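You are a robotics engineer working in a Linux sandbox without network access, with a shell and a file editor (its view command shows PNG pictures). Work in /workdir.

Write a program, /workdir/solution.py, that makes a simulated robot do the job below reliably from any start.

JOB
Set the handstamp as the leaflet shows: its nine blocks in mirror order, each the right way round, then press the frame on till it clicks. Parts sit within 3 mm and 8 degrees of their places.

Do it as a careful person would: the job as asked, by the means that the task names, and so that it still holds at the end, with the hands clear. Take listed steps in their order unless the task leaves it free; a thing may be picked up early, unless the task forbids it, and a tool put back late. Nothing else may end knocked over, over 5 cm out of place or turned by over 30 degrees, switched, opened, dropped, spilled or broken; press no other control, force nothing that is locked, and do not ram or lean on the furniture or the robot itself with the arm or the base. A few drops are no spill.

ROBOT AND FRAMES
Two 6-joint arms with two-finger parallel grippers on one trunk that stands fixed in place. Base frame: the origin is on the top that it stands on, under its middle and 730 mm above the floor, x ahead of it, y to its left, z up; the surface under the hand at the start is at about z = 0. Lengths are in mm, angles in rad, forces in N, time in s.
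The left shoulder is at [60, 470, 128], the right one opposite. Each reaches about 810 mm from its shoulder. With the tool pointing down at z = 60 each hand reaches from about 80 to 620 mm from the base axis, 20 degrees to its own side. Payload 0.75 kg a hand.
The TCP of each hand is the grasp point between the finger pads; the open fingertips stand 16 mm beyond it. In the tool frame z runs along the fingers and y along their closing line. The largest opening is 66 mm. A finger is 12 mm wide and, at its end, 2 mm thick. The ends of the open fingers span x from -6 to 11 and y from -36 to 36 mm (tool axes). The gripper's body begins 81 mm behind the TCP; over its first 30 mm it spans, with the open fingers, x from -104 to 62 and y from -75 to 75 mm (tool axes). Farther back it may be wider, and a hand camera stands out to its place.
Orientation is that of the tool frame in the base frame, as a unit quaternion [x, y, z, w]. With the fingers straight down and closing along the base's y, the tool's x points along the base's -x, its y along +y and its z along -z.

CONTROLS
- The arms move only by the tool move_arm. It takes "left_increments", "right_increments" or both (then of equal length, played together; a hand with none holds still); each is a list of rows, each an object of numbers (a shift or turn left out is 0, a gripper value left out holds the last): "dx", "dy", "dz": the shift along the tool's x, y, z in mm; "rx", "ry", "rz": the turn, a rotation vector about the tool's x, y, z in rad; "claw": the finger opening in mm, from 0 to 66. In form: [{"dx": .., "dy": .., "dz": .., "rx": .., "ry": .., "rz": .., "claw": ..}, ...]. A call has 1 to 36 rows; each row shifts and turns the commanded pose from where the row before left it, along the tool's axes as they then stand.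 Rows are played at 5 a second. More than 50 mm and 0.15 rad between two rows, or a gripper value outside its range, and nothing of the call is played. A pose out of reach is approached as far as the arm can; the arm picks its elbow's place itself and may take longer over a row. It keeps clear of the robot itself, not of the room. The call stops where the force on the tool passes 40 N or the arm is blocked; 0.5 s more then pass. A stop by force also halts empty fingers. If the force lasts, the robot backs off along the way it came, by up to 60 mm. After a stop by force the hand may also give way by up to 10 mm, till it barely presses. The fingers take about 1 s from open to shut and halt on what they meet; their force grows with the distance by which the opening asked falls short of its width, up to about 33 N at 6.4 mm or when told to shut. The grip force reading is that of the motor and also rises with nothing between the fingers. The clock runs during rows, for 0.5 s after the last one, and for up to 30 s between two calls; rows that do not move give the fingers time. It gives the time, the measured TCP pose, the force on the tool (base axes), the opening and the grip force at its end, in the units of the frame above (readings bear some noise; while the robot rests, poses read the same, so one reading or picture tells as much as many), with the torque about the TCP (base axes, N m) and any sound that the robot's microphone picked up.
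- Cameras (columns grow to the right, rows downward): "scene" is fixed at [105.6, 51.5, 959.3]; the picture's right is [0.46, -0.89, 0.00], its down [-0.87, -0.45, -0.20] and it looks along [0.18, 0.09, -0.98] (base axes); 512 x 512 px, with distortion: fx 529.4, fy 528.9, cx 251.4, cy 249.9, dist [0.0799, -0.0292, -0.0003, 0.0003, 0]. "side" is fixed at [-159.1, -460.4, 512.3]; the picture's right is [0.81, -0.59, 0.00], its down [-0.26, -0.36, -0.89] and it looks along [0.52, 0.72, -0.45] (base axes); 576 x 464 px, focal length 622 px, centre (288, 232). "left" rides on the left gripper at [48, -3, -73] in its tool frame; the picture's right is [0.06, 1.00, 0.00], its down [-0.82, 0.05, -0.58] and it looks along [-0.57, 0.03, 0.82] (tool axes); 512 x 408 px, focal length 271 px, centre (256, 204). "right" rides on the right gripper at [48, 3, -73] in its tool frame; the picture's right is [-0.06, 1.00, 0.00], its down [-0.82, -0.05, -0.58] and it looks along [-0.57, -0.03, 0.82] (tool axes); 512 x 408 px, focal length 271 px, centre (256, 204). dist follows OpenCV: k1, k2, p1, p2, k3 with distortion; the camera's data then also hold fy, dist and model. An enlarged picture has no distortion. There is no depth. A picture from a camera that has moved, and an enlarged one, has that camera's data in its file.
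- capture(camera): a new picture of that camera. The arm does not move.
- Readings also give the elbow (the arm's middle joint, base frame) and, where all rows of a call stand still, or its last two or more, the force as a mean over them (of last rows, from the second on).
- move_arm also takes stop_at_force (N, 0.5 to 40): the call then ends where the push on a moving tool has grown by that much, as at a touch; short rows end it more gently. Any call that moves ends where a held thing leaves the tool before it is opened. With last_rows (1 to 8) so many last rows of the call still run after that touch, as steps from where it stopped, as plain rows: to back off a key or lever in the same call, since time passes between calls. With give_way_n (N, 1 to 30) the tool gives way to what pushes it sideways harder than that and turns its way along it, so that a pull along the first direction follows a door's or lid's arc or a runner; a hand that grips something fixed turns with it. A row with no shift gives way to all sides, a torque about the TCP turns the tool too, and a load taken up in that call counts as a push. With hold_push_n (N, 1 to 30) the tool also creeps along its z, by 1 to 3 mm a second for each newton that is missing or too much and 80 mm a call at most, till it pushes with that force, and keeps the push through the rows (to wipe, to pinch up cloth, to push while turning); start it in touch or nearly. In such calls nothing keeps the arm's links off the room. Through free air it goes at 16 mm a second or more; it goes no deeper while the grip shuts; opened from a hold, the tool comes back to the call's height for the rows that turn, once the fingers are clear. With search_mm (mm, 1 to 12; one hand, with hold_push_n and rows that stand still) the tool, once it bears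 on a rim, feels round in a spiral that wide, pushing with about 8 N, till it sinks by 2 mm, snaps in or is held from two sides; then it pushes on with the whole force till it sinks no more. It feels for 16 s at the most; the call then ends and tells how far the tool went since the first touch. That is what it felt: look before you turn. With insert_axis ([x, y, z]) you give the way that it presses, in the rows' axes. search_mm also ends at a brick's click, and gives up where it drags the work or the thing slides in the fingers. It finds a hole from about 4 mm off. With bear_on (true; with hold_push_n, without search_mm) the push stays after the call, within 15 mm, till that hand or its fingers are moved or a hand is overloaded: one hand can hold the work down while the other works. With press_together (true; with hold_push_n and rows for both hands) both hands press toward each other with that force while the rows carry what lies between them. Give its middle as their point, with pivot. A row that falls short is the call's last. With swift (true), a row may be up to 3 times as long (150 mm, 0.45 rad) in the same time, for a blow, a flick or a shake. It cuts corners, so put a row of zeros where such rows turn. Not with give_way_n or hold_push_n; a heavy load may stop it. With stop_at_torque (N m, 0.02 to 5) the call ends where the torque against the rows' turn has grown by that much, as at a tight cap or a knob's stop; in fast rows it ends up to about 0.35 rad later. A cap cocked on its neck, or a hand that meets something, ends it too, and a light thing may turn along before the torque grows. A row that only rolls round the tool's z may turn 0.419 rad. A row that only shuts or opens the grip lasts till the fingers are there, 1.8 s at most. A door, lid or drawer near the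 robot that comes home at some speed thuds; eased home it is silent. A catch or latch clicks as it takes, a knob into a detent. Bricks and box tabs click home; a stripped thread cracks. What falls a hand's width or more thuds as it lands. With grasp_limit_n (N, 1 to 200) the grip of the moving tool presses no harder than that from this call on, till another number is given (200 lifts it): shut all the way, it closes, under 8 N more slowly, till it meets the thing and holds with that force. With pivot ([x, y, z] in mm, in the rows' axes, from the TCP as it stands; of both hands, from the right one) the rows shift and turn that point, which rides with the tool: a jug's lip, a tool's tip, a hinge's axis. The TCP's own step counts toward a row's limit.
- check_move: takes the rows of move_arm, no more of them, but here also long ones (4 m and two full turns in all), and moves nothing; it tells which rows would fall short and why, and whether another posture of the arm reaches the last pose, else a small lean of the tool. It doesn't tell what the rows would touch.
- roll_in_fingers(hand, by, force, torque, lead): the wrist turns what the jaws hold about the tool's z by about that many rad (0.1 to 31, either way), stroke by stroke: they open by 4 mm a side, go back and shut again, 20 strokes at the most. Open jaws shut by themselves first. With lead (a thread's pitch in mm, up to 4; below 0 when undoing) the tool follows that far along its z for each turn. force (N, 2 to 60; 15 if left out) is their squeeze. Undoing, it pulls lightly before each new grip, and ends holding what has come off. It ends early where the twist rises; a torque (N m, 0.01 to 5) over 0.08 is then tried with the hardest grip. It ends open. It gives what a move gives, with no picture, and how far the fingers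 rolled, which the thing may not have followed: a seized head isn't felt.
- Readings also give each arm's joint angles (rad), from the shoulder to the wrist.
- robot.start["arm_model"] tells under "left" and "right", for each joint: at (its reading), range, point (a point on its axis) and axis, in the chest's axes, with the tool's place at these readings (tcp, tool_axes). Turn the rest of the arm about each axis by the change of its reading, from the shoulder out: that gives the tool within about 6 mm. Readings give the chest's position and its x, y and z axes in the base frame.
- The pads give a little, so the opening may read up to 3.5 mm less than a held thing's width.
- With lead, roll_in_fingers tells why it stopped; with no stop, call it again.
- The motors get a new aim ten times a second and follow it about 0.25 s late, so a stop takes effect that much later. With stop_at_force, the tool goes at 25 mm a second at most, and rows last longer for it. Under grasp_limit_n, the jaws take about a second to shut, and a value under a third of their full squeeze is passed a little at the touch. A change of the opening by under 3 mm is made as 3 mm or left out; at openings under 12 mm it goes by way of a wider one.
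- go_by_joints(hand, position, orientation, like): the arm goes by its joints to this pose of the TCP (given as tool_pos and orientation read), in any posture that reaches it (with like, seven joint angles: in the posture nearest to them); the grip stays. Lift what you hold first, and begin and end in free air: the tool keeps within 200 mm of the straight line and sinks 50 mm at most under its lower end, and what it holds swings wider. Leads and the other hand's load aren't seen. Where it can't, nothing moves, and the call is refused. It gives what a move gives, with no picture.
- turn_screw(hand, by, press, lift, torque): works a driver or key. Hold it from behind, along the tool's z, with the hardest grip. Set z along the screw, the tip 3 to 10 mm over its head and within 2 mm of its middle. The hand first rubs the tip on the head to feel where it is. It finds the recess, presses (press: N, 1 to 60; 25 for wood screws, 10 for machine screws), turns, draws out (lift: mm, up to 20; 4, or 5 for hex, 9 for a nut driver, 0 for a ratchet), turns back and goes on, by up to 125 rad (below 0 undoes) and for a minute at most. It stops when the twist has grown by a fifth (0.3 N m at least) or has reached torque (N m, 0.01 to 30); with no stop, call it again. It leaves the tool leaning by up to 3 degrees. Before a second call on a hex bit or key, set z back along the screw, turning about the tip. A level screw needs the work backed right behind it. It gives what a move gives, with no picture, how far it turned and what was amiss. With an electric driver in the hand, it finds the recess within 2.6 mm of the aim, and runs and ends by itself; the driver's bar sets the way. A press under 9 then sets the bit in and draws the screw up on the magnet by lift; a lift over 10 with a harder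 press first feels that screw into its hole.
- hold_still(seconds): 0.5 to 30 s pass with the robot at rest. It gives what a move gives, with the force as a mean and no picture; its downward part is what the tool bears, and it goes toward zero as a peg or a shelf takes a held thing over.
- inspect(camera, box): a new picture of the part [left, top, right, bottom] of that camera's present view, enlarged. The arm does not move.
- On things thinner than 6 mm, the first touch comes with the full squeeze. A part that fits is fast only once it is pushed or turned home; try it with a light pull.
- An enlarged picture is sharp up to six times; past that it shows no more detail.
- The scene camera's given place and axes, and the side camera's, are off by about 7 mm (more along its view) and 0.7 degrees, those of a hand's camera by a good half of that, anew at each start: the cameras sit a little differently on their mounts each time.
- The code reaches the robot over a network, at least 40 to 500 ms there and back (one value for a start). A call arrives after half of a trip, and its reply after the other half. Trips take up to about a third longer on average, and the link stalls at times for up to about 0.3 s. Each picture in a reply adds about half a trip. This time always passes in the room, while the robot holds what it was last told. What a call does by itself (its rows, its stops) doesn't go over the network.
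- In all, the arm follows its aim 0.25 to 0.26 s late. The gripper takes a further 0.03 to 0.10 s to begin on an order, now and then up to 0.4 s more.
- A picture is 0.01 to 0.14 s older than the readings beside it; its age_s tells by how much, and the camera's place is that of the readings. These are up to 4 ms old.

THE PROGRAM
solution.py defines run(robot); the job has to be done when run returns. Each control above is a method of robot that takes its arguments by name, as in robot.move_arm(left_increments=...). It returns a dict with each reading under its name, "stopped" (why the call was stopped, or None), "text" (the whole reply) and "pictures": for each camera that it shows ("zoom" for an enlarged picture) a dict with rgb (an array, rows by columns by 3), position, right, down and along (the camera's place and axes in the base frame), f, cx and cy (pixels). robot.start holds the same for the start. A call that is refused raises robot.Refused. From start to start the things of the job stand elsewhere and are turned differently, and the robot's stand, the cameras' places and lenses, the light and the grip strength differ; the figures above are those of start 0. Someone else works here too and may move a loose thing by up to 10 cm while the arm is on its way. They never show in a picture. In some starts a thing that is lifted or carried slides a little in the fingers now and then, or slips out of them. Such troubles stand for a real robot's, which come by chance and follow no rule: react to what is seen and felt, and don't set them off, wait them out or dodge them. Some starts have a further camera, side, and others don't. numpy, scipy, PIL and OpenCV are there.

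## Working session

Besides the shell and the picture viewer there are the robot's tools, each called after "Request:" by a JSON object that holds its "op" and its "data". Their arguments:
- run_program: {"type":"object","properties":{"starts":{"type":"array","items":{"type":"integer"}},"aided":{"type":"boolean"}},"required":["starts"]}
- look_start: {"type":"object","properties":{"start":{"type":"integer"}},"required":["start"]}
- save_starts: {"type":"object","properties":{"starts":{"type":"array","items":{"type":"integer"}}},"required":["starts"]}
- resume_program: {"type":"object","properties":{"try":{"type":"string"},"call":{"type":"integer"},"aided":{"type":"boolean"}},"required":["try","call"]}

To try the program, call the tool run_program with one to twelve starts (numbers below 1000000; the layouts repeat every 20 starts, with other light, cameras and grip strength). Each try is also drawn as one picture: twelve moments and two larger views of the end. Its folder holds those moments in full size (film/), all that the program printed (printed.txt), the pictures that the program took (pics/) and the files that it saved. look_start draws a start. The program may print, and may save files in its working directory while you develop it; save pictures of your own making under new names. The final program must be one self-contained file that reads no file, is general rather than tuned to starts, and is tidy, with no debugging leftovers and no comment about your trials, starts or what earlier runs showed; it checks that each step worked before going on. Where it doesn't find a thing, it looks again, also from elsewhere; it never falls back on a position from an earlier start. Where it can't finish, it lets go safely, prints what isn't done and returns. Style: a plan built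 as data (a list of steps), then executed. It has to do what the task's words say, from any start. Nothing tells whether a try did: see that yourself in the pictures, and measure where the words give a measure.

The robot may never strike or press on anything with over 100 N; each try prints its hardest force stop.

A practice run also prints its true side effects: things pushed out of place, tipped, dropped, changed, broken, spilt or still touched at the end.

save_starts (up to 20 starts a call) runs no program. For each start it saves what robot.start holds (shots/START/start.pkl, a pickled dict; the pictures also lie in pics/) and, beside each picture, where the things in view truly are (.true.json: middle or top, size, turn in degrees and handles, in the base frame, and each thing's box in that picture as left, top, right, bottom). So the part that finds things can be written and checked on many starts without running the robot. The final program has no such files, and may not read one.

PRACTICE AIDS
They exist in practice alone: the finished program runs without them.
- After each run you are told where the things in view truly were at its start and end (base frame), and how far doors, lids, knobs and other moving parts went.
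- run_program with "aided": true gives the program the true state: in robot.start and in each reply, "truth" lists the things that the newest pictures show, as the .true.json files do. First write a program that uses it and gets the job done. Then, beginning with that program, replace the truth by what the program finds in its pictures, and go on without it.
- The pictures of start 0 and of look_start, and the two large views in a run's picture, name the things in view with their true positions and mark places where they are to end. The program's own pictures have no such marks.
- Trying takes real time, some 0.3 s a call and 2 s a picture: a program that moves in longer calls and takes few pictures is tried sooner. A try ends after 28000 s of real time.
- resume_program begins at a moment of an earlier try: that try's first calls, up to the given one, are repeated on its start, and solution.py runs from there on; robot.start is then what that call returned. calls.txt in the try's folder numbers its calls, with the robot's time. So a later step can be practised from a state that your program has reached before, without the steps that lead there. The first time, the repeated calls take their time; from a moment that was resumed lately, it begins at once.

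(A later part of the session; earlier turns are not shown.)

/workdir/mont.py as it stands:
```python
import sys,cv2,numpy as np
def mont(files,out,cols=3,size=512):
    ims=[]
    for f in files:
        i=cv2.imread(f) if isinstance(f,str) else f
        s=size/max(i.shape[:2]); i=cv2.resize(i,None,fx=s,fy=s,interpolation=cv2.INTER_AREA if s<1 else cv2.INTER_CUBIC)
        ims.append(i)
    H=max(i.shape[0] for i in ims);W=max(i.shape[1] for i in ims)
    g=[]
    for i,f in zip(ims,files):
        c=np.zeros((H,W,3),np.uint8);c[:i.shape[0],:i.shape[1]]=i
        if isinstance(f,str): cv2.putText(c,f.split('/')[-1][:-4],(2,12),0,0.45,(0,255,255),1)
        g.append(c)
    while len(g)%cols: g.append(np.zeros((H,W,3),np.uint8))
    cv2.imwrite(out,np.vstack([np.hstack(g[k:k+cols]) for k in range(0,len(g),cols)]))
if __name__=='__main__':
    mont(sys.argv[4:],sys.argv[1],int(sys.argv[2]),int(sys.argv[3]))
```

```bash
cd /workdir && sed -n 1,164p runs/013_start3/log.txt | cut -c1-175
```

```text
   6.4 c3   find_fingers (np.True_, array([ 0.07, -2.17, -6.24, -0.51,  0.05, -0.19])) _fingers:1.00/0.00/114
  13.0 c6   find_fingers (np.True_, array([  3.44,  -6.01, -12.69,  -0.29,  -0.21,   0.16])) _fingers:1.00/0.00/114
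  13.0 c8   find_holder [227.04 -14.01  60.    -0.    -0.   -90.53] d_holder:0.76/0.00/669 d_holder:0.82/0.00/718
  13.0 c20   survey ({'A': [215.0, 244.0, -76.0], '2': [290.0, 258.0, -66.0], 'T': [230.0, 182.0, -106.0], '7': [214.0, 135.0, -86.0], 'M': [308.0, 161.0, -6.0], '3': [309.0, 
  28.0 c22   true_up [-15.34 -15.87   1.48   0.02   5.55   0.42] -> [  7.89 -14.09   0.43   0.17   0.65  -0.05] d [-0.13  0.03  0.12 -1.8   4.41  0.51] t_holder:0.57/0.00/495
  33.4 c24   true_up [  5.96 -14.21   2.65   0.11  -1.48  -0.35] -> [ -0.04 -12.79   0.36   0.15  -0.19  -0.01] d [-0.28  0.22  0.28 -1.41  2.83 -0.06] t_holder:0.76/0.00/612
  38.9 c27   true_up [  0.23 -12.6    0.19  -1.99  -0.86  -0.1 ] -> [-3.25 -3.54  0.23 -0.18 -0.13  0.02] d [-0.33  0.24  0.28 -2.91  1.55 -0.01] t_holder:0.73/0.00/533
  38.9 c27   sight_holder right [223.53 -10.72  60.23  -0.24   0.04 -90.51] 
  55.7 c31   true_up [  2.22 -10.91  -0.07   0.08  -0.98   6.59] -> [ -3.54 -10.19  -0.08   0.05  -0.14   0.08] d [-0.06  0.01 -0.   -0.37  0.8  -6.55] t_holder:0.69/0.00/601
  60.9 c33   true_up [ -3.91 -10.06   0.01  -0.01  -0.47   0.1 ] -> [-5.72 -8.85 -0.05  0.09 -0.11  0.  ] d [-0.14  0.03 -0.03 -0.58  1.11 -6.71] t_holder:0.66/0.00/513
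  66.5 c36   true_up [-5.65 -8.54  0.23  0.85  0.06  0.07] -> [ -5.33 -10.63  -0.     0.2   -0.05   0.  ] d [-0.25  0.07 -0.04  0.07  1.2  -6.94] t_holder:0.72/0.00/489
  66.5 c36   sight_holder left [216.46  -8.58  60.     0.12  -0.2  -90.52] 
  66.5 c36 > set_block M
  66.5 c36 > pick_block left M
  71.5 c38   sight_block left M 30 [293.39 167.72  12.67  -0.3    0.57  -3.03] tip [ 14.61  -5.81 109.03   0.12  -1.18  -2.62] ht_block:0.98/0.95/186
  74.8 c40   sight_block left M 8 [294.32 168.87  11.87  -0.55   0.24  -3.19] tip [-0.97 -1.77 42.92  0.16  0.53  0.28] ht_block:1.00/1.00/200
  81.5 c43   approach miss [-0.42 -0.14 -0.09  0.03  0.16  0.12] 
  81.5 c44   sight_block left M 8 [294.84 169.1   11.48  -0.5    0.17  -3.09] tip [-0.44 -0.38 30.23 -0.02  0.13 -0.03] ht_block:0.98/1.00/196
  85.0 c45   sink 18.41275970953106 [297.76 169.34  39.37] F [1.1, -0.7, 2.6] 
  87.1 c46   grip 0 20 (13.9, 15.7) 
  89.8 c48   pick_block left M held [ 0.22  0.02  0.04  0.12 -0.1   0.32] _in_hand:0.91/1.00/122
  89.8 c48 > stand_block left M
 105.2 c53   approach miss [-0.5   1.16 -1.08  0.16  0.16 -0.02] 
 107.0 c54   sink 4 [307.3   -7.09  49.26] F [0.3, -0.9, 1.6] 
 108.9 c55   sink 4 [307.22  -7.19  45.95] F [0.3, -1.5, 2.9] 
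 110.7 c56   sink 4 [306.52  -6.39  39.86] F [0.7, -1.4, 1.8] 
 112.5 c57   sink 4 [307.31  -7.02  38.34] F [1.2, -1.4, 2.7] 
 114.2 c58   sink 4 [307.81  -7.81  37.93] F [0.7, -2.1, 12.8] 
 116.2 c59   grip 26 (25.9, 0.1) 
 118.8 c60 > pick_block right M
 136.9 c65   sight_block right M 30 [315.88 -10.12  11.37   1.37  -1.41 -91.09] tip [ -5.63  -5.37 106.91  -1.73  -0.17   0.48] ht_block:0.90/0.90/180
 140.2 c67   sight_block right M 8 [313.87 -11.02  10.     1.14  -1.69 -90.82] tip [ 0.85  2.84 42.48  0.03 -0.02 -0.52] ht_block:0.96/1.00/177
 144.8 c69   approach miss [-0.21 -0.05  1.37  0.11  0.13  0.02] 
 144.8 c70   sight_block right M 8 [313.54 -11.05  10.08   1.1   -1.71 -90.8 ] tip [-0.05  0.29 31.41 -0.09  0.15  0.04] ht_block:0.93/1.00/183
 148.3 c71   sink 17.99995202998405 [312.97 -13.49  38.95] F [1.2, 1.8, 3.3] 
 150.3 c72   grip 0 20 (13.9, 16.0) 
 152.9 c74   pick_block right M held [ 0.56 -0.09 -1.13 -0.11 -0.17  0.05] _in_hand:0.97/1.00/133
 152.9 c74 > seat_block right M
 159.0 c77   sight_pocket right M 6 off [-0.94  1.5  50.18  0.34  1.   -0.13] held [ 0.57 -0.05 -1.11  0.24 -0.15  0.19] H [ 76.06 222.94  59.45   0.22  -0.75  -0.44] _in_hand
 163.8 c79   approach 20 miss [-0.54  0.06  0.42  0.35  0.05  0.13] 
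 163.8 c80   sight_pocket right M 3 off [-0.9   0.91 23.12 -0.61  0.68 -0.05] held [ 0.63 -0.05 -1.14  0.24 -0.23  0.2 ] H [ 76.46 221.89  59.16   0.8   -1.18  -0.21] _in_hand
 168.6 c82   approach miss [-0.12 -0.39  0.32 -0.21 -0.09  0.25] 
 168.6 c83   sight_pocket right M off [ 0.06  0.92  2.88 -0.77  0.49  0.08] held [ 0.54 -0.06 -1.1   0.16 -0.11  0.04] H [ 76.5  221.22  59.47   1.6   -1.73  -0.23] _in_hand:0
 173.3 c85   approach miss [-0.4   0.02 -0.41 -0.15 -0.    0.06] 
 173.3 c86   sight_pocket right M off [ 0.1   0.16  2.37 -0.34 -0.07  0.13] held [ 0.6  -0.05 -1.22  0.3  -0.06  0.12] H [ 76.42 221.09  59.39   2.09  -1.73  -0.21] _in_hand:0
 176.2 c87   sink 12.365264121735006 [220.38 -77.81  79.64] F [1.1, 0.2, 6.4] 
 176.2 c88   sight_pocket right M off [  3.12   0.48 -11.64   0.15  -3.5    0.39] held [ 4.02  0.24 -4.18  1.02 -3.59  0.38] H [ 76.38 220.69  59.45   2.41  -1.61  -0.09] _in_
 178.5 c89   grip 26 (25.9, 0.1) 
 181.2 c90 > set_block I
 181.2 c90 > pick_block right I
 189.1 c93   sight_block right I 30 [ 273.41 -162.86   11.72    0.11   -2.14    1.39] tip [  5.59   0.46 107.91   0.25   2.01  -1.81] ht_block:0.97/0.98/166
 192.4 c95   sight_block right I 8 [ 270.22 -163.33   10.88    0.53   -2.31    1.78] tip [ 1.17  0.3  43.79 -0.31  0.35 -0.46] ht_block:1.00/1.00/171
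 197.1 c97   approach miss [-1.08  0.23  0.19  0.2   0.04  0.07] 
 197.1 c98   sight_block right I 8 [ 269.76 -163.52   10.71    0.62   -2.27    2.01] tip [-1.36  0.48 30.44  0.05  0.   -0.07] ht_block:1.00/1.00/178
 200.6 c99   sink 18.25599286323363 [ 270.51 -164.22   38.22] F [1.3, 0.9, 1.4] 
 202.6 c100   grip 0 20 (13.9, 15.9) 
 205.2 c102   pick_block right I held [ 0.58  0.06  0.59  0.19 -0.4  -0.01] _in_hand:1.00/1.00/113
 205.2 c102 > seat_block right I
 214.2 c105   sight_pocket right I 6 off [ 2.78  0.52 47.59  0.15 -0.05  0.36] held [ 0.76  0.04  0.2   0.23 -0.07  0.13] H [ 60.22 222.87  59.57   2.52  -1.34  -0.35] _in_han
 219.0 c107   approach 20 miss [ 1.32 -0.28  0.57 -0.06 -0.12  0.11] 
 219.0 c108   sight_pocket right I 3 off [-0.53  1.75 22.93 -0.02 -0.42 -0.11] held [ 0.91  0.02  0.04  0.2  -0.21 -0.01] H [ 60.66 221.87  59.29   2.69  -1.13  -0.22] _in_han
 223.8 c110   approach miss [ 0.09  0.3  -0.34  0.23 -0.18  0.09] 
 223.8 c111   sight_pocket right I off [-1.79  0.25  2.94 -0.1   1.41  0.27] held [ 0.11 -0.    0.56  0.08  1.02  0.16] H [ 60.89 221.16  59.16   2.89  -1.07  -0.21] _in_hand:
 228.5 c113   approach miss [ 0.14  0.01  0.14  0.19 -0.07 -0.08] 
 228.5 c114   sight_pocket right I off [ 0.75  0.56  2.3  -0.03 -0.51 -0.43] held [ 0.77 -0.    0.26  0.13 -0.16 -0.12] H [ 60.83 221.2   59.46   3.07  -1.57  -0.15] _in_hand:
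 233.2 c116   approach miss [ 0.24  0.09  0.08 -0.23 -0.11 -0.11] 
 233.2 c117   sight_pocket right I off [ 0.19  0.73  2.5   0.12 -0.11 -0.05] held [ 0.84  0.02  0.14  0.21 -0.16 -0.07] H [ 60.99 221.15  59.33   3.13  -1.68  -0.16] _in_hand:
 237.8 c119   approach miss [-0.53  0.02 -0.27  0.09  0.19  0.07] 
 237.8 c120   sight_pocket right I off [ 0.04 -0.24  2.31 -0.24  0.11 -0.1 ] held [ 0.82  0.04  0.16  0.24 -0.13 -0.18] H [ 60.68 221.08  59.25   3.18  -1.66  -0.15] _in_hand:
 240.7 c121   sink 12.311732182623636 [219.3  -62.16  78.5 ] F [-0.9, 1.3, 4.8] 
 240.7 c122   sight_pocket right I off [ 1.85 -0.71 -9.13 -1.09 -4.12  0.31] held [ 2.99 -0.34 -0.36 -0.58 -4.34  0.14] H [ 60.71 221.22  59.26   3.24  -1.6   -0.11] _in_hand:
 243.0 c123   grip 26 (25.9, 0.0) 
 245.6 c124 > set_block N
 245.6 c124 > pick_block right N
 251.9 c127   sight_block right N 30 [ 212.39 -185.64   12.06    0.87   -1.94  -42.01] tip [  4.28   4.3  110.37  -0.87   1.76   1.45] ht_block:0.93/0.98/179
 255.2 c129   sight_block right N 8 [ 209.13 -186.16   10.7     0.93   -2.07  -41.68] tip [ 0.3   1.41 44.65  0.01  0.43 -0.18] ht_block:1.00/1.00/193
 261.9 c132   approach miss [-0.37  0.15  0.84 -0.17  0.09 -0.1 ] 
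 261.9 c133   sight_block right N 8 [ 208.64 -185.97   11.28    0.87   -2.06  -41.71] tip [-0.14  0.23 30.7  -0.07 -0.03 -0.11] ht_block:0.95/1.00/180
 265.2 c134   sink 17.44708860525334 [ 208.61 -187.78   40.54] F [-0.1, 1.4, 1.6] 
 267.2 c135   grip 0 20 (13.9, 16.3) 
 269.8 c137   pick_block right N held [ 0.89 -0.13 -1.78 -0.31 -0.23 -0.01] _in_hand:0.94/1.00/131
 269.8 c137 > seat_block right N
 276.9 c140   sight_pocket right N 6 off [ 1.08  1.17 45.32  0.34 -0.26 -0.16] held [ 0.85 -0.1  -1.9  -0.11  0.28 -0.15] H [ 44.77 222.52  59.17   3.06  -0.92  -0.33] _in_han
 281.6 c142   approach 20 miss [-0.85 -0.14  0.23  0.15 -0.03 -0.06] 
 281.6 c143   sight_pocket right N 3 off [-0.35 -1.26 22.85  0.1  -0.56 -0.19] held [ 1.09 -0.14 -1.95 -0.19 -0.25 -0.23] H [ 45.16 222.03  59.14   2.94  -0.72  -0.28] _in_han
 286.4 c145   approach miss [ 0.56 -0.18  0.61 -0.27 -0.14 -0.03] 
 286.4 c146   sight_pocket right N off [-0.06  0.63  2.99  0.22  0.27  0.17] held [ 1.02 -0.08 -1.87 -0.09 -0.16  0.05] H [ 45.4  221.49  59.02   2.95  -1.16  -0.18] _in_hand:
 291.1 c148   approach miss [ 0.05  0.19  0.13 -0.2  -0.1   0.14] 
 291.1 c149   sight_pocket right N off [0.08 0.6  2.71 0.1  0.04 0.15] held [ 1.01 -0.1  -1.84 -0.13 -0.16  0.  ] H [ 45.37 221.36  59.     2.93  -1.39  -0.16] _in_hand:0.97/0
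 297.8 c152   approach miss [-0.28  0.32 -0.38  0.15  0.08  0.05] 
 297.8 c153   sight_pocket right N off [-0.52  0.13  2.42 -0.    0.13  0.08] held [ 0.98 -0.08 -1.78 -0.09 -0.21  0.02] H [ 45.17 221.32  59.1    2.9   -1.34  -0.17] _in_hand:
 302.5 c155   approach miss [-0.17 -0.19 -0.27  0.1  -0.1  -0.  ] 
 302.5 c156   sight_pocket right N off [ 0.39 -0.01  1.81  0.21  0.28  0.02] held [ 1.07 -0.06 -2.03  0.04 -0.09  0.03] H [ 45.33 221.42  59.2    2.88  -1.41  -0.2 ] _in_hand:
 305.3 c157   sink 11.812401497839296 [219.33 -46.55  80.39] F [0.6, 1.4, 6.6] 
 305.3 c158   sight_pocket right N off [  2.64   0.18 -10.75   1.19  -3.29   0.77] held [ 4.1   0.19 -4.29  1.   -3.63  0.72] H [ 45.41 221.19  59.11   2.89  -1.26  -0.17] _in
 307.6 c159   grip 26 (25.9, 0.1) 
 310.2 c160 > set_block T
 310.2 c160 > pick_block left T
 327.7 c165   sight_block left T 30 [ 215.54  187.62   13.26   -1.27   -0.46 -103.92] tip [  5.54  17.22 110.43   0.85   0.7   -1.73] ht_block:0.87/0.90/145
 331.2 c167   sight_block left T 8 [ 217.19  189.36   11.49   -1.31   -0.35 -103.77] tip [ 0.09  0.68 45.53  0.37  0.02 -0.37] ht_block:0.96/1.00/170
 336.0 c169   approach miss [ 0.03  0.58 -0.63  0.02 -0.26 -0.07] 
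 336.0 c170   sight_block left T 8 [ 217.63  189.71   11.3    -1.26   -0.43 -103.7 ] tip [-1.21  0.77 29.71  0.14  0.15 -0.14] ht_block:0.98/1.00/174
 339.5 c171   sink 18.212025242202934 [217.67 187.37  40.3 ] F [0.4, -0.3, 1.9] 
 341.7 c172   grip 0 20 (13.9, 17.5) 
 344.3 c174   pick_block left T held [ 0.73 -0.07 -0.76 -0.27 -0.24  0.28] _in_hand:0.99/1.00/110
 344.3 c174 > seat_block left T
 350.8 c177   sight_pocket left T 6 off [-0.18  1.92 44.35 -0.15  1.17  0.24] held [ 0.85  0.   -1.28 -0.29  0.06  0.31] H [ 26.84 216.81  59.13   0.17  -0.7   -0.48] _in_hand
 359.6 c181   approach 20 miss [-1.12  0.22 -1.6   0.4   0.03 -0.06] 
 359.6 c182   sight_pocket left T 3 off [-0.82 -0.74 20.55 -0.08  1.03 -0.34] held [ 0.99 -0.03 -1.61 -0.39  0.16  0.19] H [ 26.81 217.37  58.67   0.07  -1.21  -0.35] _in_hand
 364.3 c184   approach miss [-0.47  0.35 -0.95  0.06  0.25  0.03] 
 364.3 c185   sight_pocket left T off [-1.03 -0.08  2.18  0.06 -0.33  0.14] held [ 0.83  0.   -1.05 -0.18 -0.15  0.43] H [ 26.39 217.64  58.56  -0.05  -1.08  -0.31] _in_hand:1
 369.0 c187   approach miss [-0.19 -0.47 -1.21 -0.06  0.07  0.2 ] 
 369.0 c188   sight_pocket left T off [-0.4   0.61  1.77 -0.18  0.18 -0.01] held [ 0.59 -0.08 -0.71 -0.35 -0.1   0.25] H [ 26.23 217.78  58.83  -0.09  -1.2   -0.37] _in_hand:1
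 373.7 c190   approach miss [-0.06  0.62 -0.68  0.17 -0.05  0.04] 
 373.7 c191   sight_pocket left T off [-1.21  0.95  2.09  0.27 -0.12  0.04] held [ 0.73 -0.03 -0.7  -0.2  -0.46  0.34] H [ 26.25 217.54  58.52  -0.16  -1.2   -0.35] _in_hand:1
 378.4 c193   approach miss [-1.   -0.01 -0.51  0.07  0.21  0.15] 
 378.4 c194   sight_pocket left T off [-0.72 -0.16  1.32 -0.16  0.18 -0.01] held [ 0.89 -0.01 -1.   -0.18 -0.4   0.25] H [ 26.49 217.62  58.62  -0.17  -1.19  -0.33] _in_hand:1
 383.1 c196   approach miss [ 0.44  0.35  0.36 -0.08 -0.26 -0.24] 
 383.1 c197   sight_pocket left T off [-0.97  1.41  2.88  0.26  0.22 -0.14] held [ 0.7  -0.04 -0.95 -0.22 -0.03  0.4 ] H [ 26.63 217.63  58.71  -0.23  -1.05  -0.28] _in_hand:1
 388.0 c199   approach miss [ 0.28 -0.18  0.41  0.08 -0.04 -0.13] 
 388.0 c200   sight_pocket left T off [-0.28  0.87  2.81  0.05  0.35 -0.3 ] held [ 0.62 -0.07 -0.77 -0.29 -0.09  0.18] H [ 26.57 217.75  58.67  -0.35  -1.32  -0.33] _in_hand:0
 392.6 c202   approach miss [-0.22  0.15 -0.19  0.02  0.04  0.25] 
 392.6 c203   sight_pocket left T off [-0.67  0.68  2.28 -0.01  0.03  0.2 ] held [ 0.61 -0.05 -0.75 -0.23 -0.1   0.24] H [ 26.42 217.75  58.7   -0.35  -1.24  -0.29] _in_hand:1
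 397.3 c205   approach miss [ 0.09 -0.07 -0.48  0.02  0.   -0.32] 
 397.3 c206   sight_pocket left T off [-0.45  0.91  1.63 -0.03  0.01 -0.3 ] held [ 0.6  -0.04 -0.71 -0.19 -0.11  0.24] H [ 26.43 217.84  58.83  -0.33  -1.17  -0.33] _in_hand:1
 402.0 c208   approach miss [ 0.2  -0.45  0.82 -0.09  0.01  0.03] 
 402.0 c209   sight_pocket left T off [-0.11  1.03  2.93 -0.01  0.42 -0.04] held [ 0.64 -0.03 -0.78 -0.19 -0.12  0.24] H [ 26.43 217.81  58.75  -0.38  -1.59  -0.31] _in_hand:1
 406.7 c211   approach miss [ 0.79  0.34  0.48  0.01 -0.05  0.06] 
 406.7 c212   sight_pocket left T off [-0.84  1.62  2.66  0.06 -0.11  0.04] held [ 0.7  -0.02 -0.94 -0.19 -0.06  0.3 ] H [ 26.55 217.71  58.73  -0.43  -1.32  -0.33] _in_hand:1
 411.4 c214   approach miss [-0.62  0.04 -0.32 -0.24  0.02  0.08] 
 411.4 c215   sight_pocket left T off [-0.52  0.3   2.01  0.07 -0.12 -0.09] held [ 0.64 -0.01 -0.81 -0.11 -0.07  0.18] H [ 26.38 217.72  58.88  -0.43  -1.32  -0.35] _in_hand:1
 414.3 c216   sink 12.008629719058764 [217.53 -28.32  79.4 ] F [-0.9, 0.0, 6.9] 
 414.3 c217   sight_pocket left T off [ 0.71  0.48 -9.65  0.16 -0.09  0.19] held [ 1.84  0.31 -2.07  0.22 -1.05  0.44] H [ 25.91 217.91  59.06  -0.41  -1.83  -0.33] _in_hand:0
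 416.5 c218   grip 26 (25.9, 0.0) 
 419.1 c219 > set_block 4
 419.1 c219 > pick_block right 4
 434.6 c223   sight_block right 4 30 [ 272.98 -219.6    12.      1.14   -1.89  -79.14] tip [ -0.35   5.82 108.96  -1.62   0.94  -1.38] ht_block:0.90/0.92/151
 437.9 c225   sight_block right 4 8 [ 269.93 -219.42   11.13    1.     -1.85  -79.01] tip [ 0.56  0.84 42.19 -0.01 -0.04  0.03] ht_block:0.98/1.00/176
 442.7 c227   approach miss [ 1.02  0.74  0.83 -0.11 -0.26  0.23] 
 442.7 c228   sight_block right 4 8 [ 269.3  -219.22   11.05    0.87   -1.82  -79.13] tip [-0.14  1.61 31.01  0.36 -0.06  0.28] ht_block:0.98/1.00/161
 447.3 c230   approach miss [-0.38  0.26 -0.02 -0.11 -0.09 -0.2 ] 
 447.3 c231   sight_block right 4 8 [ 269.33 -219.11   11.1     0.86   -1.87  -79.03] tip [-0.28  0.25 30.03  0.09 -0.08 -0.29] ht_block:0.99/1.00/162
 450.8 c232   sink 17.977484038969678 [ 268.53 -221.32   39.54] F [0.1, 0.8, 2.5] 
 453.1 c233   grip 0 20 (13.9, 17.5) 
 455.7 c235   pick_block right 4 held [ 0.77 -0.    0.13  0.04 -0.1   0.08] _in_hand:0.99/1.00/108
 455.7 c235 > seat_block right 4
 462.6 c238   sight_pocket right 4 6 off [ 3.49  2.04 46.33  0.11 -0.21  0.17] held [ 1.07 -0.02 -0.4   0.14  0.13 -0.02] H [  6.22 223.39  59.22   2.96  -1.08  -0.39] _in_han
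 467.4 c240   approach 20 miss [-0.71 -0.59 -1.49 -0.27  0.14  0.15] 
 467.4 c241   sight_pocket right 4 3 off [ 0.02 -0.97 21.35 -0.07 -0.29  0.  ] held [ 1.08 -0.07 -0.4   0.07  0.11 -0.15] H [  6.55 222.43  58.91   2.85  -1.03  -0.3 ] _in_han
 472.3 c243   approach miss [ 0.12 -0.67 -0.96  0.05  0.25  0.02] 
 472.3 c244   sight_pocket right 4 off [-0.12  0.01  1.4  -0.14  0.77  0.13] held [ 1.03  0.03 -0.38  0.3   0.29  0.07] H [  6.88 222.14  59.27   3.01  -1.54  -0.2 ] _in_hand:
 475.2 c245   sink 11.399740855097331 [220.79  -8.36  79.  ] F [1.2, -1.6, 3.0] 
 475.2 c246   sight_pocket right 4 off [  2.31   0.24 -10.19   0.31  -2.23   0.47] held [ 3.58  0.13 -2.33  0.89 -2.66  0.41] H [  6.97 221.72  59.17   3.18  -1.71  -0.12] _in
 477.5 c247   grip 26 (25.9, 0.1) 
 480.1 c248 > set_block 7
 480.1 c248 > pick_block left 7
 496.9 c253   sight_block left 7 30 [199.99 140.24  12.06  -0.75   0.03 -84.42] tip [  7.41  13.67 109.11   0.6    0.13  -1.  ] ht_block:0.90/0.97/154
 500.2 c255   sight_block left 7 8 [201.31 141.7   11.02  -0.94   0.   -83.91] tip [ 1.1  -0.24 43.95  0.29  0.07 -0.67] ht_block:0.97/1.00/176
 504.8 c257   approach miss [ 0.31 -0.49  0.03  0.1  -0.   -0.25] 
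 504.8 c258   sight_block left 7 8 [201.54 141.96  10.96  -0.94  -0.07 -83.84] tip [ 0.14  0.97 30.33 -0.02  0.21 -0.31] ht_block:0.99/1.00/180
 508.3 c259   sink 18.097807511198127 [202.45 139.29  39.01] F [1.1, -1.1, 2.7] 
 510.6 c260   grip 0 20 (13.9, 16.3) 
 513.2 c262   pick_block left 7 held [-0.19  0.08  0.34  0.2  -0.31  0.31] _in_hand:0.99/1.00/119
 513.2 c262 > seat_block left 7
```

```bash
cd /workdir/runs/013_start3 && python3 ../../mont.py ../../v/a.png 3 512 f0326.jpg f0329.jpg f0334.jpg f0337.jpg f0343.jpg f0349.jpg
```

```text
(no output)
```

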